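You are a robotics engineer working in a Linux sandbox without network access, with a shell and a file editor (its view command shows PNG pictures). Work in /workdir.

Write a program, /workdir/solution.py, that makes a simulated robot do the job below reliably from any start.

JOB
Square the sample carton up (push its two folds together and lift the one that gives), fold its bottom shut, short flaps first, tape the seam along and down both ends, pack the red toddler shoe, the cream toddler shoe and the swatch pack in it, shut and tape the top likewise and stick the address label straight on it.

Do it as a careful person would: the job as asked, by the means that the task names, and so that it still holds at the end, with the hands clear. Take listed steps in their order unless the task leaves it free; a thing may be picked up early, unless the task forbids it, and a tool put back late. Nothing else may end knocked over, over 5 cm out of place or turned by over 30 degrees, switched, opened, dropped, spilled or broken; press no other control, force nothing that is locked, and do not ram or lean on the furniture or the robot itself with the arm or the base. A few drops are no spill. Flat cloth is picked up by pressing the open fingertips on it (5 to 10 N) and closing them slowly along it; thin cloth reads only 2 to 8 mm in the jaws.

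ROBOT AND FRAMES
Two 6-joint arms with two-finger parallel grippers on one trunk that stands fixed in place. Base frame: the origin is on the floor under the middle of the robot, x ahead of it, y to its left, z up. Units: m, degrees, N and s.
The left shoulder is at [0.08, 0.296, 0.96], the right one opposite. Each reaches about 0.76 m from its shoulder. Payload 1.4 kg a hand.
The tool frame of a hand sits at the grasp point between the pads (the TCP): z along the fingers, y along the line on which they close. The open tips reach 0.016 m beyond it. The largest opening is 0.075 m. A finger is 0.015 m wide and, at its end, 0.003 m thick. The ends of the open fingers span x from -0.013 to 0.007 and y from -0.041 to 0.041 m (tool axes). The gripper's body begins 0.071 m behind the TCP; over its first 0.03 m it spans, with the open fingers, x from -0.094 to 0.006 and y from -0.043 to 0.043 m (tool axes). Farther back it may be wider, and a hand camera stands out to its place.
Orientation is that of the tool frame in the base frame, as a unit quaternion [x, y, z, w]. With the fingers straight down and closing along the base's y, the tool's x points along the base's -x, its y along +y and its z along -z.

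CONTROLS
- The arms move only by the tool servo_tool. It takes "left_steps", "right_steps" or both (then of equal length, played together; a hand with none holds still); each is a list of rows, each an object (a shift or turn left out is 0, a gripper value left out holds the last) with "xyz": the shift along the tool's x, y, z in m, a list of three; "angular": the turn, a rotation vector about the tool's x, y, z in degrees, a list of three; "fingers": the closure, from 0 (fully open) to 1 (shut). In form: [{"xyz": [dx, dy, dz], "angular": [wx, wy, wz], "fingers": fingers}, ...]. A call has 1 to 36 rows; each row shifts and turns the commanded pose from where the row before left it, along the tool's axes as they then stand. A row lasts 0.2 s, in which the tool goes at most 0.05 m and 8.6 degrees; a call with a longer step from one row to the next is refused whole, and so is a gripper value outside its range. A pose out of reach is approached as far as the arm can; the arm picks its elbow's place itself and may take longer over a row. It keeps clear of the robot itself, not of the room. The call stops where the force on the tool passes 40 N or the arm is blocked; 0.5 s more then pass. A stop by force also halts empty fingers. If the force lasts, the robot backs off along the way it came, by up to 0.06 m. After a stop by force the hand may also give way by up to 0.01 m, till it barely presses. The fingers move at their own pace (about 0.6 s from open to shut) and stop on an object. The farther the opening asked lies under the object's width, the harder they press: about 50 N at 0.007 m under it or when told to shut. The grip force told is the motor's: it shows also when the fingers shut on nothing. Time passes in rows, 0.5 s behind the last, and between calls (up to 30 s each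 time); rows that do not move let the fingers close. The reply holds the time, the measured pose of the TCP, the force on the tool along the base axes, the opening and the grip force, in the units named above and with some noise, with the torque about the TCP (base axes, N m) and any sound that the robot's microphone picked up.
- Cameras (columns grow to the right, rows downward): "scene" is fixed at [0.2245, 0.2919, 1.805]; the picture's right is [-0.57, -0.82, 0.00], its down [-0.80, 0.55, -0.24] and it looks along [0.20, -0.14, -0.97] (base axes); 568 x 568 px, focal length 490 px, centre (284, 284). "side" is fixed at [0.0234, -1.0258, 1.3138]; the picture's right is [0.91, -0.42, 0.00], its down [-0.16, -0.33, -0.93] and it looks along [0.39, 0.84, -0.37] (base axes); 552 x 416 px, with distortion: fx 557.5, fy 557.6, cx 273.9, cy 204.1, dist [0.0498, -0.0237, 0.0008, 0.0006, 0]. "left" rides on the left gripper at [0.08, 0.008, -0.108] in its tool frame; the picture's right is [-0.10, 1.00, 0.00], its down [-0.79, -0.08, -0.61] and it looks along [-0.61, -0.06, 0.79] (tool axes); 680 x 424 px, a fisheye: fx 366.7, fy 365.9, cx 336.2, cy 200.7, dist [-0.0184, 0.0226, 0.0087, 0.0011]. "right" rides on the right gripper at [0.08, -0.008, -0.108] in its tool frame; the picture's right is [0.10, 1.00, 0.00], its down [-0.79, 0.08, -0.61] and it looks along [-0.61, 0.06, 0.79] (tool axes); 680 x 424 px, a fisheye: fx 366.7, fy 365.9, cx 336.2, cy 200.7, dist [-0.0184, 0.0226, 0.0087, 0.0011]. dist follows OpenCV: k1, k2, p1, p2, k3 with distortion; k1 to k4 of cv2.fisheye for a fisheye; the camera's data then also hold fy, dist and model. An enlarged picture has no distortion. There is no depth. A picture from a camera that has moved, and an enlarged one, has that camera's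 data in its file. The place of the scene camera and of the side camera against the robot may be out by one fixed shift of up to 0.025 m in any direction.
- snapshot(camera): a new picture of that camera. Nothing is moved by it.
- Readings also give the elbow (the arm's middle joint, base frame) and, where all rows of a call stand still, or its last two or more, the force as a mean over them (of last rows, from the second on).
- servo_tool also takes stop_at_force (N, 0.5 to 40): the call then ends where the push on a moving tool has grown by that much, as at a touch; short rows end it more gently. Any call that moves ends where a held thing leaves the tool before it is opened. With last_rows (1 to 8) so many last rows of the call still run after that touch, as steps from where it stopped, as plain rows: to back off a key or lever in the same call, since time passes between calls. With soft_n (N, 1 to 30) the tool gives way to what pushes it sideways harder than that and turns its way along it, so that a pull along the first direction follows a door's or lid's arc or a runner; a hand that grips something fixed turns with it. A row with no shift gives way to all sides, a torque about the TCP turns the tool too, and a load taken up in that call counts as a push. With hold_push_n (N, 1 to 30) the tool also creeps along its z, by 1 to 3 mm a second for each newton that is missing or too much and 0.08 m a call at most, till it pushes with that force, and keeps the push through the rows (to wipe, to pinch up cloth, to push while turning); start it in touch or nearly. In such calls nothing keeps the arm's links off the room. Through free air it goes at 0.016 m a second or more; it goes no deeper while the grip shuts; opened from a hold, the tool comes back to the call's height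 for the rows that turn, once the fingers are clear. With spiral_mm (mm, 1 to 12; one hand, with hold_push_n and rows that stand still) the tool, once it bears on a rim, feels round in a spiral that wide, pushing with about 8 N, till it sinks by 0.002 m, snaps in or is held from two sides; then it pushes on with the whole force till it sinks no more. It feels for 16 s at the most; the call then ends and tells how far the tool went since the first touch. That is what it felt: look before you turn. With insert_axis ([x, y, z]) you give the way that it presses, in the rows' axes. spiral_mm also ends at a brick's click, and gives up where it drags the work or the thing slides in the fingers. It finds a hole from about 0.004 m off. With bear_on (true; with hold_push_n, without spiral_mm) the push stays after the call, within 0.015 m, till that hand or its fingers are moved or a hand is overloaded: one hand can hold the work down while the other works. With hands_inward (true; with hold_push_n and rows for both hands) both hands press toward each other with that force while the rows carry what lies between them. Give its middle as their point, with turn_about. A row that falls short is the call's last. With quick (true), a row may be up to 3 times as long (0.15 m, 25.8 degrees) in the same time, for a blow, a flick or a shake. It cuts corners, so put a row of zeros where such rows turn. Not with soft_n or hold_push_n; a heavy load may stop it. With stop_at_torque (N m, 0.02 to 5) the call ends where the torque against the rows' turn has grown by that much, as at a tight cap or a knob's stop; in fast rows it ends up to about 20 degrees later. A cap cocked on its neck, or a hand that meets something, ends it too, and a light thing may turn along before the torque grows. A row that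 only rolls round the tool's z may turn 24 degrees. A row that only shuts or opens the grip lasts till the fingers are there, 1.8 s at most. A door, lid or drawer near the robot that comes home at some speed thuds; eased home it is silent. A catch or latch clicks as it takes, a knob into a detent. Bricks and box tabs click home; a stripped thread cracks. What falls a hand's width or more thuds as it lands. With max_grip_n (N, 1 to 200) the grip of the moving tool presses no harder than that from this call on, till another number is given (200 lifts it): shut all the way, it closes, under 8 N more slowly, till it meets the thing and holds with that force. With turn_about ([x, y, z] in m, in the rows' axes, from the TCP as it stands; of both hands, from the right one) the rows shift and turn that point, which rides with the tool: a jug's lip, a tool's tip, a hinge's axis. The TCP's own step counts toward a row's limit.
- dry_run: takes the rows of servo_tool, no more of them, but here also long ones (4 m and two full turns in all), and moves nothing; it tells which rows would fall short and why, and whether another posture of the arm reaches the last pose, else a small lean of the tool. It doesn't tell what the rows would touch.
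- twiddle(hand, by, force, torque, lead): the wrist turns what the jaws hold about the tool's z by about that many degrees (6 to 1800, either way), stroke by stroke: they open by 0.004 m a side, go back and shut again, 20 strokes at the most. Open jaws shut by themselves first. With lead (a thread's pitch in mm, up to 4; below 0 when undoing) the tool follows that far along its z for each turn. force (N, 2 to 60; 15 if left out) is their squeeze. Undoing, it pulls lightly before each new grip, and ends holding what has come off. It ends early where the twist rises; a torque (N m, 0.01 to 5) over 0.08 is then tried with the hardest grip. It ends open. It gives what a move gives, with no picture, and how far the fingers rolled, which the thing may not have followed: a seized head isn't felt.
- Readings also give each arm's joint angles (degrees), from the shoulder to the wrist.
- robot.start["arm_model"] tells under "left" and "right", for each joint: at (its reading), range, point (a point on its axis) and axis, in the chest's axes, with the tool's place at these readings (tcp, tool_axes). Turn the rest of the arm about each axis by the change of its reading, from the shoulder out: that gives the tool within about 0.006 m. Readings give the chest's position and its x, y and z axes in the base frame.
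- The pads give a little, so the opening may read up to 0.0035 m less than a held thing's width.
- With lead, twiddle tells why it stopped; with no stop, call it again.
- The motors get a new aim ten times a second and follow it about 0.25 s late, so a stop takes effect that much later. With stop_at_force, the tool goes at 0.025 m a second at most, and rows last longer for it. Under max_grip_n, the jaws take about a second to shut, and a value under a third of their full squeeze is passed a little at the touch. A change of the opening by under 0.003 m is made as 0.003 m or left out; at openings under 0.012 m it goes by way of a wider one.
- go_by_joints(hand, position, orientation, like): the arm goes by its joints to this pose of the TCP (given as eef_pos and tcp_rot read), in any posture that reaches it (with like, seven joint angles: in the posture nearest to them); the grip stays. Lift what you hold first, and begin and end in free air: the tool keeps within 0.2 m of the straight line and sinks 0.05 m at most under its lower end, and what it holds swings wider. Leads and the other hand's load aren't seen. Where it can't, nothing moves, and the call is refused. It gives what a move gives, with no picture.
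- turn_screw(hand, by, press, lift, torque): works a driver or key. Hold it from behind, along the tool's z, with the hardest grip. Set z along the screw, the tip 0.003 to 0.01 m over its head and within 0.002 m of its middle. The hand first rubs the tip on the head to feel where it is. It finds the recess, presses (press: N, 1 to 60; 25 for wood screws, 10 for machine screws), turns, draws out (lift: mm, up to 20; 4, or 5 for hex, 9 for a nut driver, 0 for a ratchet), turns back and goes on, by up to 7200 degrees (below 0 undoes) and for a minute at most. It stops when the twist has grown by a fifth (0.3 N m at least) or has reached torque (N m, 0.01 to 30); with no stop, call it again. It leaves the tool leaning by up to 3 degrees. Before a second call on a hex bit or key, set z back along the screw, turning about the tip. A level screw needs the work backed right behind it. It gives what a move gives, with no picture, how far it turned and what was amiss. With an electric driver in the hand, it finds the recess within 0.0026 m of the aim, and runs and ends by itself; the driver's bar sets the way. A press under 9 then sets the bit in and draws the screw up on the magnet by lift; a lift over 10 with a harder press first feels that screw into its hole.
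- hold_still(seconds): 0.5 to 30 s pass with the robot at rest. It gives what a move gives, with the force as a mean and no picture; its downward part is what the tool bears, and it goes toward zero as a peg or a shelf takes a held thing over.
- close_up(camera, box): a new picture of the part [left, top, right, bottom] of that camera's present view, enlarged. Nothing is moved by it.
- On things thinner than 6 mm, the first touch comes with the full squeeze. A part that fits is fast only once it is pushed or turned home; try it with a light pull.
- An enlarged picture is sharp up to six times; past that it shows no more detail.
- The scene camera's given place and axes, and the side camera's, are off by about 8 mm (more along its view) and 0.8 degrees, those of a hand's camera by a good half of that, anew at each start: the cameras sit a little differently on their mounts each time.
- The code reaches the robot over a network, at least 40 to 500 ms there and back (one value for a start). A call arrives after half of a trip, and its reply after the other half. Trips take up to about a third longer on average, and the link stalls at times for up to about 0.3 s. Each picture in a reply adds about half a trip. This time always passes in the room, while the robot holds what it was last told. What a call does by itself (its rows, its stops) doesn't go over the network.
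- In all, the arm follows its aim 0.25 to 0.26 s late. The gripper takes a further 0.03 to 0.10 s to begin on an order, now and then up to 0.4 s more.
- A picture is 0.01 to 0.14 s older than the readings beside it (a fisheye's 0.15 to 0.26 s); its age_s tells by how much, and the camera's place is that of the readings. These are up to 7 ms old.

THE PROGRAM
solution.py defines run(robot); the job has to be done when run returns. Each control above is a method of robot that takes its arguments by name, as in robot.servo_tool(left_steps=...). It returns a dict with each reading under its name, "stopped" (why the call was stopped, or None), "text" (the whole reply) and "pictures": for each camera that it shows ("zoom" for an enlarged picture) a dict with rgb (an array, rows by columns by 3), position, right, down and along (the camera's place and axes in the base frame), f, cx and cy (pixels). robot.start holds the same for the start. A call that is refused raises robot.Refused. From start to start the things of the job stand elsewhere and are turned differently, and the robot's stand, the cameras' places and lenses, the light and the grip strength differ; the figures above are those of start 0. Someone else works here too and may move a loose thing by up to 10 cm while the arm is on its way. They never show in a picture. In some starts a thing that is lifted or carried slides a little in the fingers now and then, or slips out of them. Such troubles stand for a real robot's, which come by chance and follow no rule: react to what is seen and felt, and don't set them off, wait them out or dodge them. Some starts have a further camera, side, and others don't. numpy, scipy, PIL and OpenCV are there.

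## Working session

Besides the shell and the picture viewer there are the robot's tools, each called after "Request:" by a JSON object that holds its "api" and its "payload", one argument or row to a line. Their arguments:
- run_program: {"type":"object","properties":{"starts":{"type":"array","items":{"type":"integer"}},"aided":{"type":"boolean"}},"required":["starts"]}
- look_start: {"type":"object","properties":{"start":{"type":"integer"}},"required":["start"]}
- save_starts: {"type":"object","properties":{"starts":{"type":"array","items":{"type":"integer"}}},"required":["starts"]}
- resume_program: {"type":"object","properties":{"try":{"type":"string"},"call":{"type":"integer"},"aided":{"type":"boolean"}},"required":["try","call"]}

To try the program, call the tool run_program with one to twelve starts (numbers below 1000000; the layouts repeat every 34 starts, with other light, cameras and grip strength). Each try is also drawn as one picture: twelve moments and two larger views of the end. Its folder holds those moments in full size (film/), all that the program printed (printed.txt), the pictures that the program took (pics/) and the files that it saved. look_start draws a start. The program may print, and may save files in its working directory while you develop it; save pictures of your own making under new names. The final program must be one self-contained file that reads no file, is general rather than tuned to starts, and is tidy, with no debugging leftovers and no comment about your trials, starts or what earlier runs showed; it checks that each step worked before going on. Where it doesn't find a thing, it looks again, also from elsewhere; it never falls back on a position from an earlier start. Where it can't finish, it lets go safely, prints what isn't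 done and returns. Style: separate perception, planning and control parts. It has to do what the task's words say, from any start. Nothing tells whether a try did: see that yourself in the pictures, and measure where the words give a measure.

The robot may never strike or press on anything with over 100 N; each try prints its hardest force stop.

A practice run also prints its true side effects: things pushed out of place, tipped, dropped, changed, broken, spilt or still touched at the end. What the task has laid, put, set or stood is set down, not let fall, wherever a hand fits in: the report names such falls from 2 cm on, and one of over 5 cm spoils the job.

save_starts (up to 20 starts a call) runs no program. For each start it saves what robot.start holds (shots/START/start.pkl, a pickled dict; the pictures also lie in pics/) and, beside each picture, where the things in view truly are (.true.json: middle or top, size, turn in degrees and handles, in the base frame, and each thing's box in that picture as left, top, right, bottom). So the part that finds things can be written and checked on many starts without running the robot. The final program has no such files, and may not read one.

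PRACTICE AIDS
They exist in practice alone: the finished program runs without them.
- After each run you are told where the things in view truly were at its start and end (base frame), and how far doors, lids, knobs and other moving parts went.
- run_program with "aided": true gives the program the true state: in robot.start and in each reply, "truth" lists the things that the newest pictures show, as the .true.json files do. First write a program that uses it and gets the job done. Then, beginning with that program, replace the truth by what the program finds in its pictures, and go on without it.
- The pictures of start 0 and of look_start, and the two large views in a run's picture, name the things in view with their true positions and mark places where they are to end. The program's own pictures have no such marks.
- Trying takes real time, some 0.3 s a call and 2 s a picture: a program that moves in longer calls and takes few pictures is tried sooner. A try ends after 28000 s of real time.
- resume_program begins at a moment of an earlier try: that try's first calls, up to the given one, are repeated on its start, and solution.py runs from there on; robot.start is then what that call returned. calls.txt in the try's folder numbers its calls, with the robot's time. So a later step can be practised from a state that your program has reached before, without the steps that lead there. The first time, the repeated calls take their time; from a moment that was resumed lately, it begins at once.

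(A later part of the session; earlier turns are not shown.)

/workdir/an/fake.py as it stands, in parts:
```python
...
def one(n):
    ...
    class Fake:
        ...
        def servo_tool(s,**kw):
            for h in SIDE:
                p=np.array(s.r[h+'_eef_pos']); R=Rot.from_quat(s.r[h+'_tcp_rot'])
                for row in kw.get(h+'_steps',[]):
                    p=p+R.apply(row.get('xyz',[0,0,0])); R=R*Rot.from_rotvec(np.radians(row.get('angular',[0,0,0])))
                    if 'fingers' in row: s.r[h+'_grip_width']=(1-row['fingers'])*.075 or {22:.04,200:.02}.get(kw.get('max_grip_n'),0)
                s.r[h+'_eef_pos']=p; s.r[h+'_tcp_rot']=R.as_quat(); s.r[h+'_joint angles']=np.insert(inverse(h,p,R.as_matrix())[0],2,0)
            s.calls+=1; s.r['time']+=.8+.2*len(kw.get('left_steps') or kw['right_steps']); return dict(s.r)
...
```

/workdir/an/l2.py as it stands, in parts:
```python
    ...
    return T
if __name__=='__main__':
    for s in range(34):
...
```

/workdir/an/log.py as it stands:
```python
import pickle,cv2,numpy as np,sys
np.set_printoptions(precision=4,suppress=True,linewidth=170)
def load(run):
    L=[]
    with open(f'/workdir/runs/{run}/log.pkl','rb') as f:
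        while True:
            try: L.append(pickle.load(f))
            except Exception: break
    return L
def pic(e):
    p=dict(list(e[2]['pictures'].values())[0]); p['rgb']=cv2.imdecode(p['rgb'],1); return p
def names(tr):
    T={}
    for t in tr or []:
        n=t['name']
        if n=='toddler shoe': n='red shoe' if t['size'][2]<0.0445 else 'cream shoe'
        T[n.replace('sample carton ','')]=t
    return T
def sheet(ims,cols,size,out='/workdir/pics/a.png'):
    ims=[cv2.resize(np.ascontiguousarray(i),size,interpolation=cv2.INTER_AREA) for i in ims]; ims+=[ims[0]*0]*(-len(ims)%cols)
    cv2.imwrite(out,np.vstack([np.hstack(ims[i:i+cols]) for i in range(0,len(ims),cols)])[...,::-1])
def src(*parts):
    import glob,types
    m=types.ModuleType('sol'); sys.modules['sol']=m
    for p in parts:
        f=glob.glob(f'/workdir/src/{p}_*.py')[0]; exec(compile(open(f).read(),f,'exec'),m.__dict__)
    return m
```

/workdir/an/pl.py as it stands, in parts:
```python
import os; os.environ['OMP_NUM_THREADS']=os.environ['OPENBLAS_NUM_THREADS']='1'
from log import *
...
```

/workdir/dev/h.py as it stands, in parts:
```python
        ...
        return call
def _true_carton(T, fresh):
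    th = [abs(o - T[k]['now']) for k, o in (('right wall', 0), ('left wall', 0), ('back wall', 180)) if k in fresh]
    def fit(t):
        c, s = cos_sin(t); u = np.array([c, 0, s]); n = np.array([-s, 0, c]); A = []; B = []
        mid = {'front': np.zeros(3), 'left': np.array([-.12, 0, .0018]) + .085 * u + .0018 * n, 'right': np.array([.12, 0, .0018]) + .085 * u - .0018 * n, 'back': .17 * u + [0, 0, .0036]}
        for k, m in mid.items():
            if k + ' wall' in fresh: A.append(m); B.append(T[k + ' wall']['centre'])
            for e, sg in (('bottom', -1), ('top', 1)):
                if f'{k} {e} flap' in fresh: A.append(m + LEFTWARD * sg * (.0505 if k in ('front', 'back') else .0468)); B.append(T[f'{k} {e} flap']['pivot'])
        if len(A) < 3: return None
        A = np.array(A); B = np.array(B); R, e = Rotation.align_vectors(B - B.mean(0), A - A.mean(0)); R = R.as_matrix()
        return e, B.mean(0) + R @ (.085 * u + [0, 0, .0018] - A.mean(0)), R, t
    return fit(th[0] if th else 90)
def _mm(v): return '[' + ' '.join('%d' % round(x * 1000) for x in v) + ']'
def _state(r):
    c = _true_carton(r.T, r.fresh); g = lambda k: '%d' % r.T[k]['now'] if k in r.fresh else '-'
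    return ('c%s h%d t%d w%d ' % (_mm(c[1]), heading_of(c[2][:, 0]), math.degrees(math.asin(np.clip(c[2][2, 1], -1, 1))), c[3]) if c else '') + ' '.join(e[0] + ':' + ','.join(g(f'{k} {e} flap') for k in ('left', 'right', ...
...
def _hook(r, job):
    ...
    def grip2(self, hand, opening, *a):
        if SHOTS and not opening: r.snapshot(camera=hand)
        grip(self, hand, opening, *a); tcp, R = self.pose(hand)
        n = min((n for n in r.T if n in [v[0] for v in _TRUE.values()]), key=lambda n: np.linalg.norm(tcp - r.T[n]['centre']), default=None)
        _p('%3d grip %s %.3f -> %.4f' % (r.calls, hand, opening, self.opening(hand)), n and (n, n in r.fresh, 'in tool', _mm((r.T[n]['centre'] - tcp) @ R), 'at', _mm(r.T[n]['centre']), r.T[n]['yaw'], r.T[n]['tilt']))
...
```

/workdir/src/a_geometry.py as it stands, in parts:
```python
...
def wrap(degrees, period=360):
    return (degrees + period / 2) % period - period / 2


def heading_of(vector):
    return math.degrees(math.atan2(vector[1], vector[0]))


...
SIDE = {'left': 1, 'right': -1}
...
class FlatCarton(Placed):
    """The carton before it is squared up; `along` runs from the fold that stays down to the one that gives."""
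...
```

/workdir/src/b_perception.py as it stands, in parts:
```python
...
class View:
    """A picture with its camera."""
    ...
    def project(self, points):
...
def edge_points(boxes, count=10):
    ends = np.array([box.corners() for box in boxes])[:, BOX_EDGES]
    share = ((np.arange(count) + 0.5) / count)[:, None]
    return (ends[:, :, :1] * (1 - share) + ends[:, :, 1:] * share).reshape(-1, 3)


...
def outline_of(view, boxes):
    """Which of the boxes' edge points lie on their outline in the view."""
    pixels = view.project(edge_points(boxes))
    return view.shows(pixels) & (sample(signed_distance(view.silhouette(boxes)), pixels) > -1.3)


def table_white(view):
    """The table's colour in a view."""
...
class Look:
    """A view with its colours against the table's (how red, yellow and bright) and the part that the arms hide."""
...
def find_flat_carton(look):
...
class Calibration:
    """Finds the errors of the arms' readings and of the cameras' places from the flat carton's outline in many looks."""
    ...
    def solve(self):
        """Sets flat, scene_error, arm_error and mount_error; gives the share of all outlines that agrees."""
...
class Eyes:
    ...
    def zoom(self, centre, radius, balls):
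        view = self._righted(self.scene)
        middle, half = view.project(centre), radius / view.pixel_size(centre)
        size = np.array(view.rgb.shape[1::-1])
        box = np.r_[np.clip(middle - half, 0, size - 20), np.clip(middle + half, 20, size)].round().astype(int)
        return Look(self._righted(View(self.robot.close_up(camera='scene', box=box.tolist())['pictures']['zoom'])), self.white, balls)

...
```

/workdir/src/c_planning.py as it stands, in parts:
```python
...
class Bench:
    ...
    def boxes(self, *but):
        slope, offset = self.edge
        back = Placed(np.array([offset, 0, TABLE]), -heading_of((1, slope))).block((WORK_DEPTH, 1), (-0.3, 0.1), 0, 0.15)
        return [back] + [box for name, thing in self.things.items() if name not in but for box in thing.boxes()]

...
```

Request:
{"api": "run_program", "payload": {
  "starts": [39,46,37,34],
  "aided": true
}}

```text
start 39: the program ran to its end; ended at 158 s after 68 calls; force stops 0; side effects: parcel left bottom is still touched; parcel back bottom is still touched; parcel right bottom is still touched; parcel front bottom is still touched; picture: runs/038_start39/film.png
truly, at the start (base frame, m): toddler shoe middle [0.395, 0.424, 0.762], turned 2.0 degrees; sample carton inside top [0.439, -0.04, 0.828], turned -91.0 degrees; toddler shoe middle [0.384, 0.321, 0.763], turned 11.0 degrees; swatch pack middle [0.578, 0.352, 0.752], turned 60.0 degrees; address label middle [0.439, -0.43, 0.815], turned -91.0 degrees; sample carton front bottom flap middle [0.389, -0.038, 0.742], turned to 0.0 degrees (shut 90.0, open 0.0); sample carton left bottom flap middle [0.394, -0.003, 0.749], turned to 0.0 degrees (shut 90.0, open 0.0); sample carton back bottom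 flap middle [0.385, -0.208, 0.752], turned to 0.0 degrees (shut 90.0, open 0.0); sample carton right bottom flap middle [0.388, -0.243, 0.745], turned to -0.0 degrees (shut 90.0, open 0.0); sample carton left wall middle [0.484, -0.006, 0.749], turned to 2.0 degrees (shut 90.0, open 0.0); sample carton back wall middle [0.479, -0.211, 0.752], turned to 178.0 degrees (shut 90.0, open 0.0); sample carton right wall middle [0.478, -0.246, 0.745], turned to 2.0 degrees (shut 90.0, open 0.0); sample carton front top flap middle [0.577, -0.043, 0.742], turned to 0.0 degrees (shut 90.0, open 0.0); sample carton left top flap middle [0.574, -0.008, 0.749], turned to 0.0 degrees (shut 90.0, open 0.0); sample carton back top flap middle [0.573, -0.213, 0.752], turned to 0.0 degrees (shut 90.0, open 0.0); red tape gun middle [0.502, 0.148, 0.769], turned 9.0 degrees
truly, at the end (base frame, m): sample carton middle [0.327, -0.024, 0.877], turned -51.0 degrees; toddler shoe middle [0.395, 0.424, 0.762], turned 2.0 degrees; sample carton inside top [0.396, 0.032, 0.918], turned -51.0 degrees; toddler shoe middle [0.384, 0.321, 0.763], turned 11.0 degrees; swatch pack middle [0.578, 0.352, 0.752], turned 60.0 degrees; address label middle [0.439, -0.43, 0.815], turned -91.0 degrees; sample carton back bottom flap middle [0.447, -0.145, 0.97], turned to -3.8 degrees (shut 90.0, open 0.0); sample carton right bottom flap middle [0.463, -0.178, 0.966], turned to 2.2 degrees (shut 90.0, open 0.0); sample carton front bottom flap middle [0.329, -0.022, 0.97], turned to -2.4 degrees (shut 90.0, open 0.0); sample carton back wall middle [0.442, -0.15, 0.876], turned to 178.0 degrees (shut 90.0, open 0.0); sample carton left bottom flap middle [0.312, 0.009, 0.966], turned to 2.6 degrees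 (shut 90.0, open 0.0); sample carton right wall middle [0.459, -0.181, 0.877], turned to 2.0 degrees (shut 90.0, open 0.0); sample carton left wall middle [0.311, 0.008, 0.876], turned to 2.0 degrees (shut 90.0, open 0.0); sample carton right top flap middle [0.456, -0.184, 0.787], turned to -0.1 degrees (shut 90.0, open 0.0); sample carton back top flap middle [0.439, -0.152, 0.783], turned to 0.4 degrees (shut 90.0, open 0.0); sample carton front top flap middle [0.323, -0.027, 0.783], turned to -1.4 degrees (shut 90.0, open 0.0)
truly, parts that move: sample carton front bottom flap turns from 90 (shut) to 0 (open) degrees: 0 at the start, -2.4 to 0.1 on the way, -2.4 at the end; sample carton left bottom flap turns from 90 (shut) to 0 (open) degrees: 0 at the start, 0 to 2.6 on the way, 2.6 at the end; sample carton back bottom flap turns from 90 (shut) to 0 (open) degrees: 0 at the start, -3.8 to 0 on the way, -3.8 at the end; sample carton right bottom flap turns from 90 (shut) to 0 (open) degrees: -0 at the start, -0 to 2.2 on the way, 2.2 at the end; sample carton left wall turns from 90 (shut) to 0 (open) degrees: 2 at the start, 2 to 135 on the way, 2 at the end; sample carton back wall turns from 90 (shut) to 0 (open) degrees: 178 at the start, 45 to 178 on the way, 178 at the end; sample carton right wall turns from 90 (shut) to 0 (open) degrees: 2 at the start, 2 to 135 on the way, 2 at the end; sample carton front top flap turns from 90 (shut) to 0 (open) degrees: 0 at the start, -1.4 to 0.8 on the way, -1.4 at the end
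FAILED 3 fold the short bottom flaps Trouble('a flap does not go down')

start 46: the program ran to its end; ended at 529 s after 211 calls; force stops 0; side effects: none; picture: runs/038_start46/film.png
truly, at the start (base frame, m): sample carton middle [0.399, -0.018, 0.742], turned -79.0 degrees; toddler shoe middle [0.435, 0.33, 0.762], turned 5.0 degrees; sample carton inside top [0.356, -0.027, 0.828], turned -79.0 degrees; toddler shoe middle [0.308, 0.409, 0.763], turned 174.0 degrees; swatch pack middle [0.657, 0.311, 0.752], turned 22.0 degrees; address label middle [0.512, -0.409, 0.815], turned -92.0 degrees; red tape gun middle [0.428, 0.179, 0.769], turned 13.0 degrees; sample carton front bottom flap middle [0.307, -0.036, 0.742], turned to 0.0 degrees (shut 90.0, open 0.0); sample carton left bottom flap middle [0.304, -0.001, 0.749], turned to 0.0 degrees (shut 90.0, open 0.0); sample carton back bottom flap middle [0.34, -0.203, 0.752], turned to 0.0 degrees (shut 90.0, open 0.0); sample carton left wall middle [0.393, 0.016, 0.749], turned to 2.0 degrees (shut 90.0, open 0.0); sample carton back wall middle [0.432, -0.185, 0.752], turned to 178.0 degrees (shut 90.0, open 0.0); sample carton front top flap middle [0.492, -0.001, 0.742], turned to 0.0 degrees (shut 90.0, open 0.0); sample carton left top flap middle [0.481, 0.033, 0.749], turned to 0.0 degrees (shut 90.0, open 0.0); sample carton back top flap middle [0.524, -0.167, 0.752], turned to 0.0 degrees (shut 90.0, open 0.0); label feeder middle [0.538, -0.41, 0.777], turned -92.0 degrees
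truly, at the end (base frame, m): sample carton middle [0.325, -0.096, 0.792], turned 92.0 degrees; toddler shoe middle [0.435, 0.33, 0.762], turned 5.0 degrees; sample carton inside top [0.412, -0.092, 0.748], turned 92.0 degrees; toddler shoe middle [0.308, 0.409, 0.763], turned 174.0 degrees; swatch pack middle [0.717, 0.333, 0.752], turned 20.0 degrees; address label middle [0.512, -0.409, 0.815], turned -92.0 degrees; red tape gun middle [0.426, 0.174, 0.769], turned 8.0 degrees; sample carton right wall middle [0.407, 0.028, 0.792], turned to 91.1 degrees (shut 90.0, open 0.0); sample carton right top flap middle [0.407, 0.028, 0.882], turned to -0.0 degrees (shut 90.0, open 0.0); sample carton right bottom flap middle [0.408, -0.016, 0.746], turned to 90.8 degrees (shut 90.0, open 0.0); sample carton left top flap middle [0.417, -0.216, 0.882], turned to -0.0 degrees (shut 90.0, open 0.0); cream jar middle [0.333, -0.801, 0.763], turned -87.0 degrees; sample carton back wall middle [0.499, -0.092, 0.792], turned to 88.9 degrees (shut 90.0, open 0.0); carton leaflet middle [0.768, -0.113, 0.873], turned -100.0 degrees; sample carton back top flap middle [0.499, -0.092, 0.886], turned to -0.8 degrees (shut 90.0, open 0.0)
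truly, parts that move: sample carton front bottom flap turns from 90 (shut) to 0 (open) degrees: 0 at the start, -1.5 to 90.4 on the way, 90.3 at the end; sample carton left bottom flap turns from 90 (shut) to 0 (open) degrees: 0 at the start, 0 to 155 on the way, 91.7 at the end; sample carton back bottom flap turns from 90 (shut) to 0 (open) degrees: 0 at the start, -1.4 to 90.4 on the way, 90.3 at the end; sample carton left wall turns from 90 (shut) to 0 (open) degrees: 2 at the start, 2 to 135 on the way, 91.1 at the end; sample carton back wall turns from 90 (shut) to 0 (open) degrees: 178 at the start, 45 to 178 on the way, 88.9 at the end; sample carton front top flap turns from 90 (shut) to 0 (open) degrees: 0 at the start, 0 to 5.5 on the way, 1.2 at the end; sample carton left top flap turns from 90 (shut) to 0 (open) degrees: 0 at the start, 0 to 0 on the way, -0 at the end; sample carton back top flap turns from 90 (shut) to 0 (open) degrees: 0 at the start, -4.3 to 1.2 on the way, -0.8 at the end
FAILED 10 pack the swatch pack Trouble('the fingers missed the swatch pack')

start 37: the program ran to its end; ended at 180 s after 71 calls; force stops 0; side effects: parcel left bottom is still touched; parcel back bottom is still touched; parcel front bottom is still touched; picture: runs/038_start37/film.png
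truly, at the start (base frame, m): toddler shoe middle [0.345, 0.248, 0.762], turned -1.0 degrees; sample carton inside top [0.494, -0.042, 0.828], turned -179.0 degrees; toddler shoe middle [0.402, 0.392, 0.763], turned -99.0 degrees; swatch pack middle [0.49, 0.267, 0.752], turned -94.0 degrees; address label middle [0.343, -0.448, 0.815], turned -93.0 degrees; label feeder middle [0.369, -0.45, 0.777], turned -93.0 degrees; red tape gun middle [0.423, 0.127, 0.769], turned 7.0 degrees; sample carton back bottom flap middle [0.324, 0.005, 0.752], turned to 0.0 degrees (shut 90.0, open 0.0); sample carton back wall middle [0.325, -0.088, 0.752], turned to 178.0 degrees (shut 90.0, open 0.0); sample carton front bottom flap middle [0.494, 0.007, 0.742], turned to 0.0 degrees (shut 90.0, open 0.0); sample carton left bottom flap middle [0.529, 0.004, 0.749], turned to 0.0 degrees (shut 90.0, open 0.0); sample carton back top flap middle [0.326, -0.182, 0.752], turned to 0.0 degrees (shut 90.0, open 0.0); sample carton right top flap middle [0.291, -0.179, 0.745], turned to -0.0 degrees (shut 90.0, open 0.0); sample carton left wall middle [0.53, -0.086, 0.749], turned to 2.0 degrees (shut 90.0, open 0.0); sample carton front top flap middle [0.496, -0.18, 0.742], turned to 0.0 degrees (shut 90.0, open 0.0); sample carton left top flap middle [0.531, -0.176, 0.749], turned to 0.0 degrees (shut 90.0, open 0.0)
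truly, at the end (base frame, m): sample carton middle [0.311, -0.048, 0.877], turned -46.0 degrees; toddler shoe middle [0.345, 0.248, 0.762], turned -1.0 degrees; sample carton inside top [0.374, 0.014, 0.917], turned -46.0 degrees; toddler shoe middle [0.402, 0.392, 0.763], turned -99.0 degrees; swatch pack middle [0.491, 0.269, 0.752], turned -95.0 degrees; address label middle [0.343, -0.448, 0.815], turned -93.0 degrees; sample carton back bottom flap middle [0.442, -0.158, 0.97], turned to -3.4 degrees (shut 90.0, open 0.0); sample carton right bottom flap middle [0.461, -0.189, 0.966], turned to 1.5 degrees (shut 90.0, open 0.0); sample carton front bottom flap middle [0.313, -0.046, 0.97], turned to -2.1 degrees (shut 90.0, open 0.0); sample carton back wall middle [0.437, -0.163, 0.876], turned to 178.0 degrees (shut 90.0, open 0.0); sample carton right wall middle [0.457, -0.193, 0.877], turned to 2.0 degrees (shut 90.0, open 0.0); sample carton left bottom flap middle [0.293, -0.017, 0.966], turned to 2.4 degrees (shut 90.0, open 0.0); sample carton left wall middle [0.291, -0.018, 0.876], turned to 2.0 degrees (shut 90.0, open 0.0); sample carton right top flap middle [0.454, -0.195, 0.787], turned to -0.1 degrees (shut 90.0, open 0.0); sample carton back top flap middle [0.434, -0.166, 0.783], turned to 0.5 degrees (shut 90.0, open 0.0); sample carton front top flap middle [0.307, -0.052, 0.783], turned to -1.5 degrees (shut 90.0, open 0.0)
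truly, parts that move: sample carton back bottom flap turns from 90 (shut) to 0 (open) degrees: 0 at the start, -3.4 to 0.1 on the way, -3.4 at the end; sample carton back wall turns from 90 (shut) to 0 (open) degrees: 178 at the start, 45 to 178 on the way, 178 at the end; sample carton front bottom flap turns from 90 (shut) to 0 (open) degrees: 0 at the start, -2.1 to 0.2 on the way, -2.1 at the end; sample carton left bottom flap turns from 90 (shut) to 0 (open) degrees: 0 at the start, 0 to 2.4 on the way, 2.4 at the end; sample carton back top flap turns from 90 (shut) to 0 (open) degrees: 0 at the start, 0 to 1 on the way, 0.5 at the end; sample carton right top flap turns from 90 (shut) to 0 (open) degrees: -0 at the start, -0.1 to -0 on the way, -0.1 at the end; sample carton left wall turns from 90 (shut) to 0 (open) degrees: 2 at the start, 2 to 135 on the way, 2 at the end; sample carton front top flap turns from 90 (shut) to 0 (open) degrees: 0 at the start, -1.5 to 0.7 on the way, -1.5 at the end
FAILED 3 fold the short bottom flaps Trouble('a flap does not go down')

start 34: the program ran to its end; ended at 148 s after 66 calls; force stops 0; side effects: parcel left bottom is still touched; parcel back bottom is still touched; parcel front bottom is still touched; picture: runs/038_start34/film.png
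truly, at the start (base frame, m): toddler shoe middle [0.398, 0.37, 0.762], turned 8.0 degrees; sample carton inside top [0.455, 0.069, 0.828], turned -84.0 degrees; toddler shoe middle [0.404, 0.509, 0.763], turned 98.0 degrees; swatch pack middle [0.49, 0.474, 0.752], turned -108.0 degrees; address label middle [0.504, -0.318, 0.815], turned -84.0 degrees; sample carton back bottom flap middle [0.423, -0.105, 0.752], turned to 0.0 degrees (shut 90.0, open 0.0); sample carton front bottom flap middle [0.406, 0.064, 0.742], turned to 0.0 degrees (shut 90.0, open 0.0); sample carton left bottom flap middle [0.406, 0.099, 0.749], turned to 0.0 degrees (shut 90.0, open 0.0); sample carton right bottom flap middle [0.431, -0.14, 0.745], turned to -0.0 degrees (shut 90.0, open 0.0); sample carton back wall middle [0.516, -0.096, 0.752], turned to 178.0 degrees (shut 90.0, open 0.0); sample carton left wall middle [0.495, 0.108, 0.749], turned to 2.0 degrees (shut 90.0, open 0.0); sample carton back top flap middle [0.61, -0.086, 0.752], turned to 0.0 degrees (shut 90.0, open 0.0); sample carton front top flap middle [0.592, 0.083, 0.742], turned to 0.0 degrees (shut 90.0, open 0.0); sample carton left top flap middle [0.585, 0.117, 0.749], turned to 0.0 degrees (shut 90.0, open 0.0); sample carton right top flap middle [0.609, -0.121, 0.745], turned to -0.0 degrees (shut 90.0, open 0.0); label feeder middle [0.53, -0.316, 0.777], turned -84.0 degrees
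truly, at the end (base frame, m): sample carton middle [0.344, 0.02, 0.876], turned -32.0 degrees; toddler shoe middle [0.398, 0.37, 0.762], turned 8.0 degrees; sample carton inside top [0.391, 0.094, 0.92], turned -32.0 degrees; toddler shoe middle [0.404, 0.509, 0.763], turned 98.0 degrees; swatch pack middle [0.49, 0.474, 0.752], turned -108.0 degrees; address label middle [0.504, -0.318, 0.815], turned -84.0 degrees; sample carton back bottom flap middle [0.495, -0.059, 0.97], turned to -3.8 degrees (shut 90.0, open 0.0); sample carton right bottom flap middle [0.52, -0.085, 0.966], turned to 1.4 degrees (shut 90.0, open 0.0); sample carton front bottom flap middle [0.344, 0.019, 0.97], turned to -2.7 degrees (shut 90.0, open 0.0); sample carton back wall middle [0.493, -0.062, 0.876], turned to 178.0 degrees (shut 90.0, open 0.0); sample carton left bottom flap middle [0.318, 0.044, 0.966], turned to 2.9 degrees (shut 90.0, open 0.0); sample carton right wall middle [0.519, -0.087, 0.876], turned to 2.0 degrees (shut 90.0, open 0.0); sample carton left wall middle [0.318, 0.045, 0.876], turned to 2.0 degrees (shut 90.0, open 0.0); sample carton right top flap middle [0.519, -0.088, 0.787], turned to -0.3 degrees (shut 90.0, open 0.0); sample carton back top flap middle [0.493, -0.063, 0.783], turned to 0.6 degrees (shut 90.0, open 0.0); sample carton front top flap middle [0.343, 0.018, 0.783], turned to -1.7 degrees (shut 90.0, open 0.0)
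truly, parts that move: sample carton back bottom flap turns from 90 (shut) to 0 (open) degrees: 0 at the start, -3.8 to 0 on the way, -3.8 at the end; sample carton front bottom flap turns from 90 (shut) to 0 (open) degrees: 0 at the start, -2.7 to 0.1 on the way, -2.7 at the end; sample carton left bottom flap turns from 90 (shut) to 0 (open) degrees: 0 at the start, 0 to 2.9 on the way, 2.9 at the end; sample carton right bottom flap turns from 90 (shut) to 0 (open) degrees: -0 at the start, -0 to 1.4 on the way, 1.4 at the end; sample carton back wall turns from 90 (shut) to 0 (open) degrees: 178 at the start, 45 to 178 on the way, 178 at the end; sample carton left wall turns from 90 (shut) to 0 (open) degrees: 2 at the start, 2 to 135 on the way, 2 at the end; sample carton back top flap turns from 90 (shut) to 0 (open) degrees: 0 at the start, 0 to 1.2 on the way, 0.6 at the end; sample carton front top flap turns from 90 (shut) to 0 (open) degrees: 0 at the start, -1.7 to 0.2 on the way, -1.7 at the end
FAILED 3 fold the short bottom flaps Trouble('a flap does not go down')
```

```bash
cd /workdir; grep -v "   pic" runs/038_start39/trace.txt | cut -c1-170 | tail -n +13; for s in 37 34; do echo; grep -v "   pic" runs/038_start$s/trace.txt | grep -A14 "OVERBEND" | cut -c1-130; done
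```

```text
 18   36s settle.come.survey       r[0 0 -2] c[481 -126 747] h-91 t0 w2 b:0,0,0,0 t:0,-,-,0 
 21   40s follow.travel.come       l[2 -1 6] r[1 0 6] c[481 -126 747] h-91 t0 w2 b:0,0,0,0 t:0,-,-,0 
 22   41s come.survey              l[1 -1 6] r[2 1 4] c[481 -126 747] h-91 t0 w2 b:0,0,0,0 t:0,-,-,0 
 23   42s settle.come.survey       l[-1 -1 1] r[1 1 2] c[481 -126 747] h-91 t0 w2 b:0,0,0,0 t:0,-,-,0 
 24   44s settle.come.survey       r[1 0 1] c[481 -126 747] h-91 t0 w2 b:0,0,0,0 t:0,-,-,0 
 27   47s follow.travel.come       l[-1 0 -6] r[-3 3 -2] c[481 -126 747] h-91 t0 w2 b:0,0,-,0 t:0,-,-,0 
 28   49s come.survey              l[1 2 -5] r[-1 -4 -3] c[481 -126 747] h-91 t0 w2 b:0,0,-,0 t:0,-,-,0 
 29   50s settle.come.survey       l[-2 -1 -1] r[-2 1 -2] c[481 -126 747] h-91 t0 w2 b:0,0,-,0 t:0,-,-,0 
 30   51s settle.come.survey       r[-3 1 0] c[481 -126 747] h-91 t0 w2 b:0,0,-,0 t:0,-,-,0 
   CAL 0.78 [8 -12 -8] {'left': (array([-0.3, -0. ,  0.8, -2.1, -0.4, -0.5]), '[1 4 0]'), 'right': (array([ 0.3, -0.1,  0.3, -3. ,  1.1, -0.1]), '[-3 -1 2]')} [8 -1]
 33   60s follow.travel.stand_aside l[-1 2 -1] r[0 -4 -2] b:-,-,-,- t:-,-,-,- 
   SEE gun [516 149] 9.1 err [14 1] 0.1  BAD
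   SEE label [447 -431] 178.2 err [8 -1] -0.8  
   SEE red shoe NONE   
   SEE cream shoe [393 319] -167.4 err [9 -2] 1.6  
   SEE swatch pack [586 350] 60.0 err [8 -2] -0.0  
=== 1 square the carton up (call 36, real 57s)
   PLAN strain 0.46
 37   68s follow.travel.come       l[1 4 3] r[1 -3 -2] c[481 -126 747] h-91 t0 w2 b:0,0,0,- t:0,0,-,- 
 38   71s come.square              l[3 -1 0] r[1 0 1] c[481 -126 747] h-91 t0 w2 b:0,0,0,- t:0,0,-,- 
 39   72s settle.come.square       l[2 -2 -2] c[481 -126 747] h-91 t0 w2 b:0,0,0,- t:0,0,-,- 
 40   73s settle.come.square       l[-3 1 -1] c[481 -126 747] h-91 t0 w2 b:0,0,0,- t:0,0,-,- 
 41   75s square                   l[4 -2 2]f2 r[2 1 0]f2 c[481 -126 747] h-91 t0 w2 b:0,0,0,- t:0,0,-,- 
 42   77s square                   l[1 -5 1]f6 r[2 -1 0]f6 c[483 -130 747] h-91 t0 w2 b:0,0,-,0 t:0,0,-,- 
 43   79s square                   l[0 2 -1]f10 r[2 -2 2]f10 c[484 -131 756] h-92 t0 w2 b:0,0,-,0 t:0,0,-,- 
 44   81s square                   l[1 4 -1]f16 r[1 -3 -2]f16 c[484 -131 757] h-91 t0 w2 b:0,0,-,0 t:0,0,-,- 
 45   83s square                   l[-1 3 -2]f12 r[2 -1 -2]f12 c[484 -119 788] h-92 t0 w31 b:0,0,-,0 t:0,0,-,- 
 46   91s square.OPEN              l[-3 -2 -2] r[2 6 -1] c[484 -128 767] h-92 t0 w16 b:0,0,-,0 t:0,0,-,- 
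 47   92s square.REGRIP            l[-3 3 -1] r[-2 1 -2] c[484 -128 767] h-92 t0 w16 b:0,0,0,- t:0,0,-,- 
 48   98s square.ERECT             l[-3 -6 3]f1 r[-1 2 -9]f1 c[485 -156 834] h-90 t0 w95 b:0,0,0,0 t:0,0,-,0 
 49  100s square.BEAR              r[-1 3 -9]f3 c[486 -156 834] h-91 t0 w95 b:0,0,0,0 t:0,0,-,0 
 50  103s square.YIELD             l[2 -4 9] c[484 -156 828] h-90 t0 w92 b:0,0,-,0 t:-,0,-,0 
 51  107s square.OVERBEND          r[3 27 -23]f1 c[487 -74 803] h-91 t0 w135 b:0,0,0,0 t:-,0,0,- 
 53  119s square.OVERBEND          r[0 -1 8]f1 c[484 -99 826] h-92 t0 w102 b:0,0,-,0 t:0,0,-,0 
 54  121s square.OVERBEND.GO       r[0 2 1] c[484 -112 828] h-92 t0 w93 b:0,0,-,0 t:0,0,-,0 
   SEE carton 0.2s [492 -112] -92.9 err [8 0] -0.2 shear 4 
=== 2 stand it bottom up (call 55, real 140s)
   PLAN strain 0.13
 56  125s follow.travel.come       l[0 -2 8] r[0 3 5] c[483 -113 828] h-92 t0 w92 b:0,0,-,0 t:0,0,-,- 
 57  127s come.handle              l[0 -1 -1] r[3 -3 4] c[483 -113 828] h-92 t0 w92 b:0,0,-,0 t:0,0,-,- 
 58  129s settle.come.handle       r[-2 0 -2] c[483 -113 828] h-92 t0 w92 b:0,0,-,0 t:0,0,-,- 
 59  130s settle.come.handle       l[-2 0 -5] r[-4 1 -3] c[483 -113 828] h-92 t0 w92 b:0,0,-,0 t:0,0,-,- 
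 60  132s handle.SQUEEZE           l[-2 2 -3]f11 r[5 -1 3]f11 c[486 -114 829] h-92 t0 w88 b:0,0,0,0 t:0,0,-,- 
 61  139s handle.WORK              l[6 -3 1]f11 r[0 -4 -10]f11 c[383 -99 876] h-90 t-89 w82 b:0,0,0,0 t:0,0,0,- 
 62  141s handle.EASE              l[0 -4 5] r[1 1 -4] c[388 -100 876] h-91 t-89 w82 b:0,0,0,0 t:0,0,0,- 
 63  143s handle.GO                l[-1 0 4] r[2 1 2] c[388 -100 876] h-91 t-89 w82 b:0,0,0,0 t:0,0,-,- 
   SEE carton 0.8s NONE   
=== 3 fold the short bottom flaps (call 64, real 167s)
   PLAN strain 0.05
 65  151s follow.travel.come       l[-1 0 0] r[-5 1 -1] c[388 -100 876] h-91 t-89 w82 b:0,0,0,0 t:0,0,-,- 
 66  153s come.fold                l[0 0 0] r[2 1 0] c[388 -100 876] h-91 t-89 w82 b:0,0,0,0 t:0,0,0,- 
 67  157s fold.WORK                l[-14 -15 -60]f4 r[-44 -15 -48]f4 c[385 -87 876] h-50 t-87 w2 b:2,2,-2,-3 t:-,0,-1,0 
TROUBLE a flap does not go down

 53  126s square.OVERBEND          r[10 37 -27]f1 c[377 -105 804] h-97 t0 w135 b:0,0,0,0 t:0,0,0,- 
 55  138s square.OVERBEND          r[-3 0 0]f1 c[376 -120 826] h-97 t0 w105 b:0,0,0,0 t:0,0,-,0 
 56  140s square.OVERBEND.GO       r[-2 -1 -1] c[374 -136 828] h-97 t0 w93 b:0,0,-,0 t:0,0,-,0 
   SEE carton 0.2s [377 -135] -97.7 err [3 3] -0.3 shear 4 
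=== 2 stand it bottom up (call 57, real 159s)
   PLAN strain 0.16
 58  144s follow.travel.come       l[1 -1 3] r[0 2 0] c[374 -138 828] h-97 t0 w93 b:0,0,-,0 t:0,0,-,0 
 59  147s come.handle              l[1 -1 3] r[3 -1 5] c[374 -138 828] h-97 t0 w93 b:0,0,-,0 t:0,0,-,- 
 60  148s settle.come.handle       l[0 -1 1] r[-2 1 -3] c[374 -138 828] h-97 t0 w93 b:0,0,-,0 t:0,0,-,- 
 61  149s settle.come.handle       r[0 1 1] c[374 -138 828] h-97 t0 w93 b:0,0,-,0 t:0,0,-,- 
 62  152s handle.SQUEEZE           l[-8 1 -9]f11 r[2 0 1]f11 c[379 -138 829] h-97 t0 w89 b:0,0,0,0 t:0,0,-,0 
 63  158s handle.WORK              l[4 -2 -5]f10 r[-9 -1 -8]f10 c[371 -117 879] h-88 t-88 w77 b:0,0,0,0 t:0,0,-,1 
 64  161s handle.EASE              l[-3 -2 4] r[0 1 -4] c[374 -116 876] h-88 t-89 w77 b:0,0,0,0 t:0,0,-,- 
 65  163s handle.GO                l[-2 0 -3] r[0 1 1] c[374 -116 876] h-88 t-89 w77 b:0,0,0,0 t:0,0,-,- 
   SEE carton 0.7s NONE   
=== 3 fold the short bottom flaps (call 66, real 187s)
   PLAN strain 0.07

 49   99s square.OVERBEND          r[-5 13 -14]f1 c[511 52 804] h-82 t0 w135 b:0,0,0,0 t:-,0,0,- 
 51  111s square.OVERBEND          r[0 -3 10]f1 c[514 13 827] h-83 t0 w99 b:0,0,0,0 t:0,0,-,- 
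 52  112s square.OVERBEND.GO       r[-2 1 4] c[515 3 828] h-83 t0 w93 b:0,0,-,0 t:0,0,-,0 
   SEE carton 0.2s [519 -6] -84.5 err [4 -10] -1.1 shear 3 
=== 2 stand it bottom up (call 53, real 129s)
   PLAN strain 0.29
 54  116s follow.travel.come       l[4 0 4] r[1 3 6] c[515 3 828] h-83 t0 w92 b:0,0,-,0 t:0,0,-,- 
 55  118s come.handle              l[3 -1 3] r[2 -1 -2] c[515 3 828] h-83 t0 w92 b:0,0,-,0 t:0,0,-,- 
 56  119s settle.come.handle       l[-3 0 -4] r[-4 0 -6] c[515 3 828] h-83 t0 w92 b:0,0,-,0 t:0,0,-,- 
 57  120s settle.come.handle       l[-3 3 -5] r[3 0 1] c[515 3 828] h-83 t0 w92 b:0,0,-,0 t:0,0,-,- 
 58  122s handle.SQUEEZE           l[2 4 -1]f11 r[4 -4 0]f11 c[516 0 829] h-83 t0 w90 b:0,0,0,0 t:0,0,-,- 
 59  129s handle.WORK              l[12 3 -7]f11 r[-4 -2 -1]f11 c[419 -35 876] h-81 t-89 w80 b:0,0,0,0 t:0,0,-,1 
 60  132s handle.EASE              l[3 -2 2] r[-1 -1 -1] c[421 -35 876] h-82 t-89 w80 b:0,0,0,0 t:0,0,-,- 
 61  133s handle.GO                l[3 -2 5] r[0 0 3] c[421 -35 876] h-82 t-89 w80 b:0,0,0,0 t:0,0,-,- 
   SEE carton 0.7s NONE   
=== 3 fold the short bottom flaps (call 62, real 155s)
   PLAN strain 0.05
```

```bash
cd /workdir && grep -v "   pic" runs/038_start46/trace.txt | grep -A400 OVERBEND | grep -v "follow\|settle" | cut -c1-150 | sed 's/  */ /g'
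```

```text
 52 102s square.OVERBEND r[-4 36 -32]f1 c[408 -66 803] h-78 t0 w135 b:-,0,0,0 t:-,0,0,0 
 54 113s square.OVERBEND r[2 -3 3]f1 c[409 -76 825] h-78 t0 w105 b:0,0,-,0 t:0,0,-,0 
 55 115s square.OVERBEND.GO r[-2 1 -3] c[412 -93 828] h-78 t0 w93 b:0,0,-,0 t:0,0,-,0 
 SEE carton 0.1s [415 -94] -79.0 err [3 -1] -0.6 shear 4 
=== 2 stand it bottom up (call 56, real 134s)
 PLAN strain 0.02
 58 125s come.handle l[-1 2 0] r[4 -1 1] c[413 -94 828] h-78 t0 w92 b:0,0,0,0 t:0,0,-,- 
 61 130s handle.SQUEEZE l[-5 3 -7]f11 r[4 1 4]f11 c[416 -96 829] h-77 t0 w89 b:0,0,0,0 t:0,0,-,- 
 62 136s handle.WORK l[2 -2 -3]f11 r[2 -4 -9]f11 c[407 -101 876] h-92 t-89 w85 b:0,0,0,0 t:0,0,0,- 
 63 138s handle.EASE l[-1 -4 3] r[0 2 -3] c[407 -101 876] h-92 t-89 w85 b:0,0,0,0 t:0,0,-,- 
 64 140s handle.GO l[-1 0 0] r[3 2 1] c[407 -101 876] h-92 t-89 w85 b:0,0,0,0 t:0,0,-,- 
 SEE carton 0.8s NONE 
=== 3 fold the short bottom flaps (call 65, real 163s)
 PLAN strain 0.05
 67 149s come.fold l[1 1 -3] r[-1 0 -1] c[407 -101 876] h-92 t-89 w85 b:0,0,0,0 t:0,0,0,- 
 70 157s fold.WORK l[5 -8 0]f4 r[-1 5 0]f4 c[408 -101 876] h-93 t-89 w87 b:151,148,-1,-1 t:0,0,0,- 
 72 173s fold.EASE l[-1 0 3] r[-3 0 1] c[408 -101 876] h-93 t-89 w87 b:94,91,-1,-1 t:0,0,0,- 
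 73 176s fold.GO l[0 -3 0] r[-2 2 0] c[408 -101 876] h-93 t-89 w87 b:94,91,-1,-1 t:0,0,0,- 
 SEE carton 0.1s [411 -100] -93.7 err [3 1] -0.4 shear -4 
=== 4 fold the long bottom flaps (call 74, real 208s)
 PLAN strain 0.01
 76 181s come.fold l[1 1 2] r[-1 0 3] c[408 -101 876] h-93 t-89 w87 b:94,91,-1,0 t:-,0,0,1 
 78 186s fold.WORK l[2 1 -2]f7 r[-5 -2 2]f7 c[406 -99 876] h-102 t-89 w91 b:94,91,90,90 t:-,0,1,0 
 80 203s fold.EASE l[0 -1 -1] r[1 -3 -3] c[406 -100 876] h-102 t-89 w91 b:94,91,53,53 t:0,-,1,0 
 81 205s fold.GO l[0 0 -2] r[2 -2 -3] c[406 -100 876] h-102 t-89 w91 b:94,91,53,53 t:0,-,1,0 
 SEE carton 0.2s [408 -99] -102.6 err [2 0] -0.3 shear 1 
=== 5 tape one half of the bottom (call 82, real 242s)
 PLAN strain 0.04
 SEE gun [439 182] 8.1 err [10 1] 0.1 
 86 222s come.take_gun l[-1 -3 -1] c[406 -100 876] h-102 t-89 w91 b:94,91,53,53 t:0,-,-,0 
 88 225s take_gun.GRASP l[3 -1 0] c[406 -100 876] h-102 t-89 w91 b:94,91,53,53 t:0,-,1,- 
 92 grip left 0.000 -> 0.0218 ('red tape gun', True, 'in tool', '[-48 14 14]', 'at', '[429 178 769]', 9.0, 0)
 94 234s take_gun.LIFT l[-5 1 -2] c[406 -100 876] h-102 t-89 w91 b:94,91,53,53 t:0,-,-,0 
 96 239s come.tape r[1 -1 1] c[406 -100 876] h-102 t-89 w91 b:94,91,53,53 t:0,0,-,- 
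 97 242s tape.HOLD r[-3 2 1]f15 c[406 -100 876] h-102 t-89 w91 b:94,91,90,89 t:0,0,-,- 
 99 251s come.tape l[-1 2 -3] c[406 -100 876] h-102 t-89 w91 b:94,91,90,89 t:-,0,1,- 
102 256s tape.PRESS l[5 0 4]f8 c[406 -100 876] h-102 t-89 w91 b:94,92,90,90 t:-,0,1,- rip
103 262s tape.SEAM l[7 -1 5]f8 c[406 -100 876] h-102 t-89 w91 b:94,92,90,90 t:-,0,2,0 rip rip rip
104 266s tape.ROUND l[6 -2 2] c[406 -100 876] h-102 t-89 w91 b:94,92,90,90 t:-,0,2,0 
105 268s tape.LEAN l[10 3 -1]f7 r[-2 0 2]f17 c[406 -100 876] h-102 t-89 w91 b:94,92,90,90 t:-,0,2,0 rip
106 269s tape.LEAN l[10 2 1]f7 c[406 -100 876] h-102 t-89 w91 b:94,92,90,90 t:-,0,2,0 rip
107 271s tape.LEAN l[10 3 1]f7 c[406 -100 876] h-102 t-89 w91 b:94,92,90,90 t:-,0,2,0 rip
108 273s tape.LEAN l[12 2 1]f7 c[406 -100 876] h-102 t-89 w91 b:94,92,90,90 t:-,0,2,- 
109 274s tape.LEAN.EASE l[7 -4 2] r[-3 3 2]f15 c[406 -100 876] h-102 t-89 w91 b:94,92,90,90 t:-,0,2,- 
110 277s tape.LEAN.CUT l[3 -7 5] c[406 -100 876] h-102 t-89 w91 b:94,92,90,90 t:-,0,2,0 snap
111 279s tape.LEAN.GO l[2 -5 3] c[406 -100 876] h-102 t-89 w91 b:94,92,90,90 t:-,0,2,0 
112 282s tape.LEAN.RELEASE r[1 2 1] c[406 -100 876] h-102 t-89 w91 b:94,92,90,90 t:-,0,2,- 
114 292s come.lay_gun_back l[8 -2 6] c[406 -100 876] h-102 t-89 w91 b:94,92,90,90 t:0,0,-,- 
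116 296s lay_gun_back.LAY l[1 -3 1] c[406 -100 876] h-102 t-89 w91 b:94,92,90,90 t:0,0,-,- 
117 grip left 0.045 -> 0.0447 ('red tape gun', True, 'in tool', '[-51 11 12]', 'at', '[428 178 769]', 8.0, 0)
118 299s lay_gun_back.LEAVE l[5 -3 6] c[406 -100 876] h-102 t-89 w91 b:94,92,90,90 t:0,0,-,- 
 SEE carton 0.1s [409 -100] -102.6 err [3 0] -0.2 shear 0 
=== 6 turn the carton round (call 119, real 390s)
121 305s come.handle l[1 2 1] r[2 -1 4] c[406 -100 876] h-102 t-89 w91 b:94,92,90,90 t:0,0,-,- 
124 309s handle.SQUEEZE l[-1 1 -1]f6 r[3 -2 0]f6 c[408 -100 876] h-102 t-89 w91 b:94,92,90,90 t:0,0,1,- 
125 314s handle.WORK l[-3 4 -4]f7 r[-2 0 -1]f7 c[409 -101 877] h-34 t-89 w91 b:94,92,90,90 t:0,0,1,- 
126 316s handle.EASE l[-1 1 2] r[-3 2 -4] c[407 -100 876] h-35 t-89 w91 b:94,92,90,90 t:0,0,1,- 
127 317s handle.GO l[0 1 1] r[-3 0 -6] c[407 -100 876] h-35 t-89 w91 b:94,92,90,90 t:0,0,1,- 
 SEE carton 0.1s [410 -100] -36.1 err [3 0] -0.9 shear 2 
130 327s come.handle l[2 0 11] r[2 1 6] c[408 -100 876] h-35 t-89 w91 b:94,92,90,90 t:0,-,1,0 
133 332s handle.SQUEEZE l[3 3 -1]f7 r[2 -3 1]f7 c[407 -102 876] h-35 t-89 w91 b:94,92,90,90 t:0,-,1,0 
134 338s handle.WORK l[-1 2 -9]f6 r[6 4 2]f6 c[403 -102 880] h58 t-87 w91 b:94,92,90,90 t:0,-,1,0 
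135 340s handle.EASE l[-1 2 -5] r[2 3 -3] c[404 -100 876] h58 t-89 w91 b:94,91,90,90 t:0,-,1,0 
136 342s handle.GO l[0 1 -6] r[1 3 -5] c[404 -100 876] h58 t-89 w91 b:94,91,90,90 t:0,-,1,0 
 SEE carton 0.1s [406 -101] 58.6 err [3 -1] 0.1 shear 1 
139 352s come.handle l[2 0 11] r[4 -3 3] c[404 -100 876] h58 t-89 w91 b:94,91,90,90 t:0,0,-,- 
142 356s handle.SQUEEZE l[2 4 2]f7 r[2 0 0]f7 c[402 -104 876] h58 t-89 w91 b:94,91,90,90 t:0,0,-,0 
143 359s handle.WORK l[3 1 1]f7 r[3 0 -1]f7 c[405 -102 876] h77 t-89 w91 b:94,91,90,90 t:0,0,-,0 
144 361s handle.EASE l[0 -1 -2] r[2 -1 1] c[405 -101 876] h77 t-89 w91 b:94,91,90,90 t:0,0,-,- 
145 363s handle.GO l[0 2 -2] r[-1 0 0] c[405 -101 876] h77 t-89 w91 b:94,91,90,90 t:0,0,-,- 
 SEE carton 0.1s [408 -101] 77.8 err [3 0] -0.1 shear 1 
=== 7 tape the other half of the bottom (call 146, real 459s)
 PLAN strain 0.04
 SEE gun [439 179] 8.2 err [11 1] 0.2 
150 380s come.take_gun l[1 -1 -1] c[405 -101 876] h77 t-89 w91 b:94,91,90,90 t:0,0,-,- 
151 382s take_gun.GRASP l[0 -1 -2] c[405 -101 876] h77 t-89 w91 b:94,91,90,90 t:0,0,-,- 
153 grip left 0.000 -> 0.0218 ('red tape gun', True, 'in tool', '[-46 14 17]', 'at', '[429 176 769]', 9.0, 0)
155 389s take_gun.LIFT l[-6 3 -4] c[405 -101 876] h77 t-89 w91 b:94,91,90,90 t:0,0,-,- 
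157 395s come.tape r[2 0 0] c[405 -101 876] h77 t-89 w91 b:94,91,90,90 t:0,0,-,- 
158 398s tape.HOLD r[4 5 3]f15 c[410 -102 876] h77 t-89 w91 b:94,91,90,90 t:0,0,-,- 
160 407s come.tape l[-2 0 -5] c[410 -102 876] h77 t-89 w91 b:94,91,90,90 t:0,-,-,-3 
163 412s tape.PRESS l[5 0 4]f8 c[410 -102 876] h77 t-89 w91 b:94,91,90,90 t:0,-,-,-3 rip
164 418s tape.SEAM l[6 -3 6]f8 c[411 -102 876] h78 t-89 w91 b:94,91,90,90 t:0,-,5,-3 rip rip rip rip
165 422s tape.ROUND l[2 -3 -3] c[411 -102 876] h78 t-89 w91 b:94,91,90,90 t:0,-,5,-3 
166 424s tape.LEAN l[8 4 -6]f7 r[4 3 3]f17 c[411 -102 876] h78 t-89 w91 b:94,91,90,90 t:0,-,5,-3 rip
167 425s tape.LEAN l[9 4 -3]f7 c[411 -102 876] h78 t-89 w91 b:94,91,90,90 t:0,-,5,-3 rip
168 427s tape.LEAN l[11 3 -4]f7 c[411 -102 876] h78 t-89 w91 b:94,91,90,90 t:0,-,-,-3 rip
169 429s tape.LEAN l[13 3 -3]f7 c[411 -102 876] h78 t-89 w91 b:94,91,90,90 t:0,-,-,-3 
170 430s tape.LEAN.EASE l[8 -4 -2] r[3 4 3]f15 c[411 -102 876] h78 t-89 w91 b:94,91,90,90 t:0,-,-,-4 
171 434s tape.LEAN.CUT l[5 -6 3] c[411 -103 876] h77 t-89 w91 b:94,91,90,90 t:0,-,5,-4 snap
172 436s tape.LEAN.GO l[0 -1 1] c[411 -103 876] h77 t-89 w91 b:94,91,90,90 t:0,-,5,-4 
173 439s tape.LEAN.RELEASE r[-1 0 -1] c[409 -101 876] h78 t-89 w91 b:94,91,90,90 t:0,-,-,0 
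175 448s come.lay_gun_back l[7 1 4] c[409 -101 876] h78 t-89 w91 b:94,91,90,90 t:0,0,-,- 
177 453s lay_gun_back.LAY l[2 -2 -1] c[409 -101 876] h78 t-89 w91 b:94,91,90,90 t:0,0,-,- 
178 grip left 0.045 -> 0.0447 ('red tape gun', True, 'in tool', '[-52 9 12]', 'at', '[426 174 769]', 8.0, 0)
179 456s lay_gun_back.LEAVE l[2 -1 2] c[409 -101 876] h78 t-89 w91 b:94,91,90,90 t:0,0,-,- 
 SEE carton 0.1s [412 -101] -101.6 err [3 0] -0.1 shear 0 
=== 8 lay the carton down (call 180, real 609s)
 PLAN strain 0.01
182 461s come.handle l[7 -1 9] r[3 -2 7] c[409 -101 876] h78 t-89 w91 b:94,91,90,90 t:0,0,-,- 
185 466s handle.SQUEEZE l[1 1 -4]f11 r[3 -1 4]f11 c[412 -101 876] h78 t-89 w91 b:94,91,90,90 t:0,0,-,0 
186 472s handle.WORK l[3 0 -10]f11 r[-4 0 -8]f11 c[414 -105 829] h91 t0 w91 b:92,91,90,90 t:0,0,-,0 
187 474s handle.EASE l[3 -2 -1] r[-4 2 -6] c[415 -106 829] h90 t0 w91 b:92,91,90,90 t:0,0,-,- 
188 476s handle.GO l[1 2 0] r[-1 3 -3] c[415 -106 829] h90 t0 w91 b:92,91,-,90 t:0,0,-,0 
 SEE carton 0.1s [418 -107] -90.0 err [3 -1] -0.7 
=== 9 stand it on its bottom (call 189, real 633s)
 PLAN strain 0.05
191 482s come.handle l[3 -2 4] r[4 -2 5] c[415 -106 829] h90 t0 w91 b:92,91,90,90 t:0,0,-,- 
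194 486s handle.SQUEEZE l[-4 2 -7]f11 r[3 -1 4]f11 c[417 -107 829] h90 t0 w91 b:92,91,90,90 t:0,0,-,0 
195 493s handle.WORK l[0 -2 -3]f11 r[-1 -4 -8]f11 c[411 -93 792] h92 t89 w91 b:91,90,90,90 t:0,0,-,- 
196 495s handle.EASE l[4 -4 7] r[-2 1 -4] c[412 -94 792] h92 t89 w91 b:91,90,90,90 t:0,0,-,- 
197 496s handle.GO l[0 0 2] r[0 1 1] c[412 -94 792] h92 t90 w91 b:91,90,-,- t:0,0,1,0 
 SEE carton 0.2s [416 -96] -87.7 err [4 -2] -0.1 
=== 10 pack the swatch pack (call 198, real 658s)
 SEE swatch pack [664 307] 21.2 err [7 -4] -0.8 
 PLAN strain 0.09
203 516s come.pack l[-2 -3 -4] c[412 -94 792] h92 t89 w91 b:-,90,-,90 t:0,0,-,0 
205 520s pack.GRASP l[-7 1 -14] c[412 -94 792] h92 t89 w91 b:-,90,-,- t:0,0,-,0 
209 grip left 0.000 -> 0.0000 ('swatch pack', True, 'in tool', '[-40 0 38]', 'at', '[717 333 752]', 20.0, 0)
TROUBLE the fingers missed the swatch pack
```

```bash
cd /workdir/an && cat > p2.py <<'EOF'
import os; os.environ['OMP_NUM_THREADS']=os.environ['OPENBLAS_NUM_THREADS']='1'
from log import *
import time,re
M=src('a','b','c'); h=open('/workdir/dev/h.py').read(); exec(h[h.index('def _true_carton'):h.index('def _state')],M.__dict__)
globals().update({k:v for k,v in M.__dict__.items() if k[:2]!='__'})
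def dd(a,b,per=360): return None if a is None else (((a.centre-b.centre)[:2]*1000).round().astype(int).tolist(),round(float(wrap(a.heading-b.heading,per)),1))
def survey(run):
    L=load(run); T={}; H={'left':[],'right':[]}; sl=None
    for e in L:
        T.update(names(e[2].get('truth')))
        if 'time' in e[2]: r=e[2]
        if e[0]=='snapshot' and e[1]['camera']=='scene':
            if sl: break
            ov=View(pic(e)); white=table_white(ov)
        if e[0]=='close_up': sl=Look(View(pic(e)),white)
        if e[0]=='snapshot' and e[1]['camera']!='scene':
            h=e[1]['camera']; v=View(pic(e)); H[h].append((Look(v,table_white(v)),np.delete(r[h+'_joint angles'],2)))
    c=_true_carton(T,T); return find_flat_carton(Look(ov,white)),sl,H,FlatCarton(c[1],heading_of(c[2][:,0]))
if __name__=='__main__':
    f,sl,H,ft=survey(sys.argv[1]); c=Calibration(f,sl,H); a=c.solve(); print(dd(f,ft),dd(c.flat,ft),a,{h:c.mount_error[h][0]*1000 for h in SIDE}); ims=[]
    for i,(lk,v) in enumerate(zip(c.looks,c.views)):
        im=lk.view.rgb.copy(); o=outline_of(v,c.flat.boxes())
        for p in v.project(edge_points(c.flat.boxes()))[o]: cv2.circle(im,tuple(np.round(p).astype(int).tolist()),2,(0,255,0),-1)
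        if i:
            h='left' if i<6 else 'right'
            for p in c.tips[h] if c.tips[h] is not None else []: cv2.circle(im,tuple(np.round(p).astype(int).tolist()),3,(255,0,0),-1)
            ims.append(im)
    sheet([ims[i] for i in (0,1,2,3,4,5,6,8,9)],3,(600,374))
EOF
python3 p2.py 038_start39
```

```text
([-1, 13], -0.3) ([8, -1], -0.2) 0.7815699658703071 {'left': array([-0.8005, -2.45  , -3.5165]), 'right': array([ 1.8389,  1.1169, -7.7373])}
```

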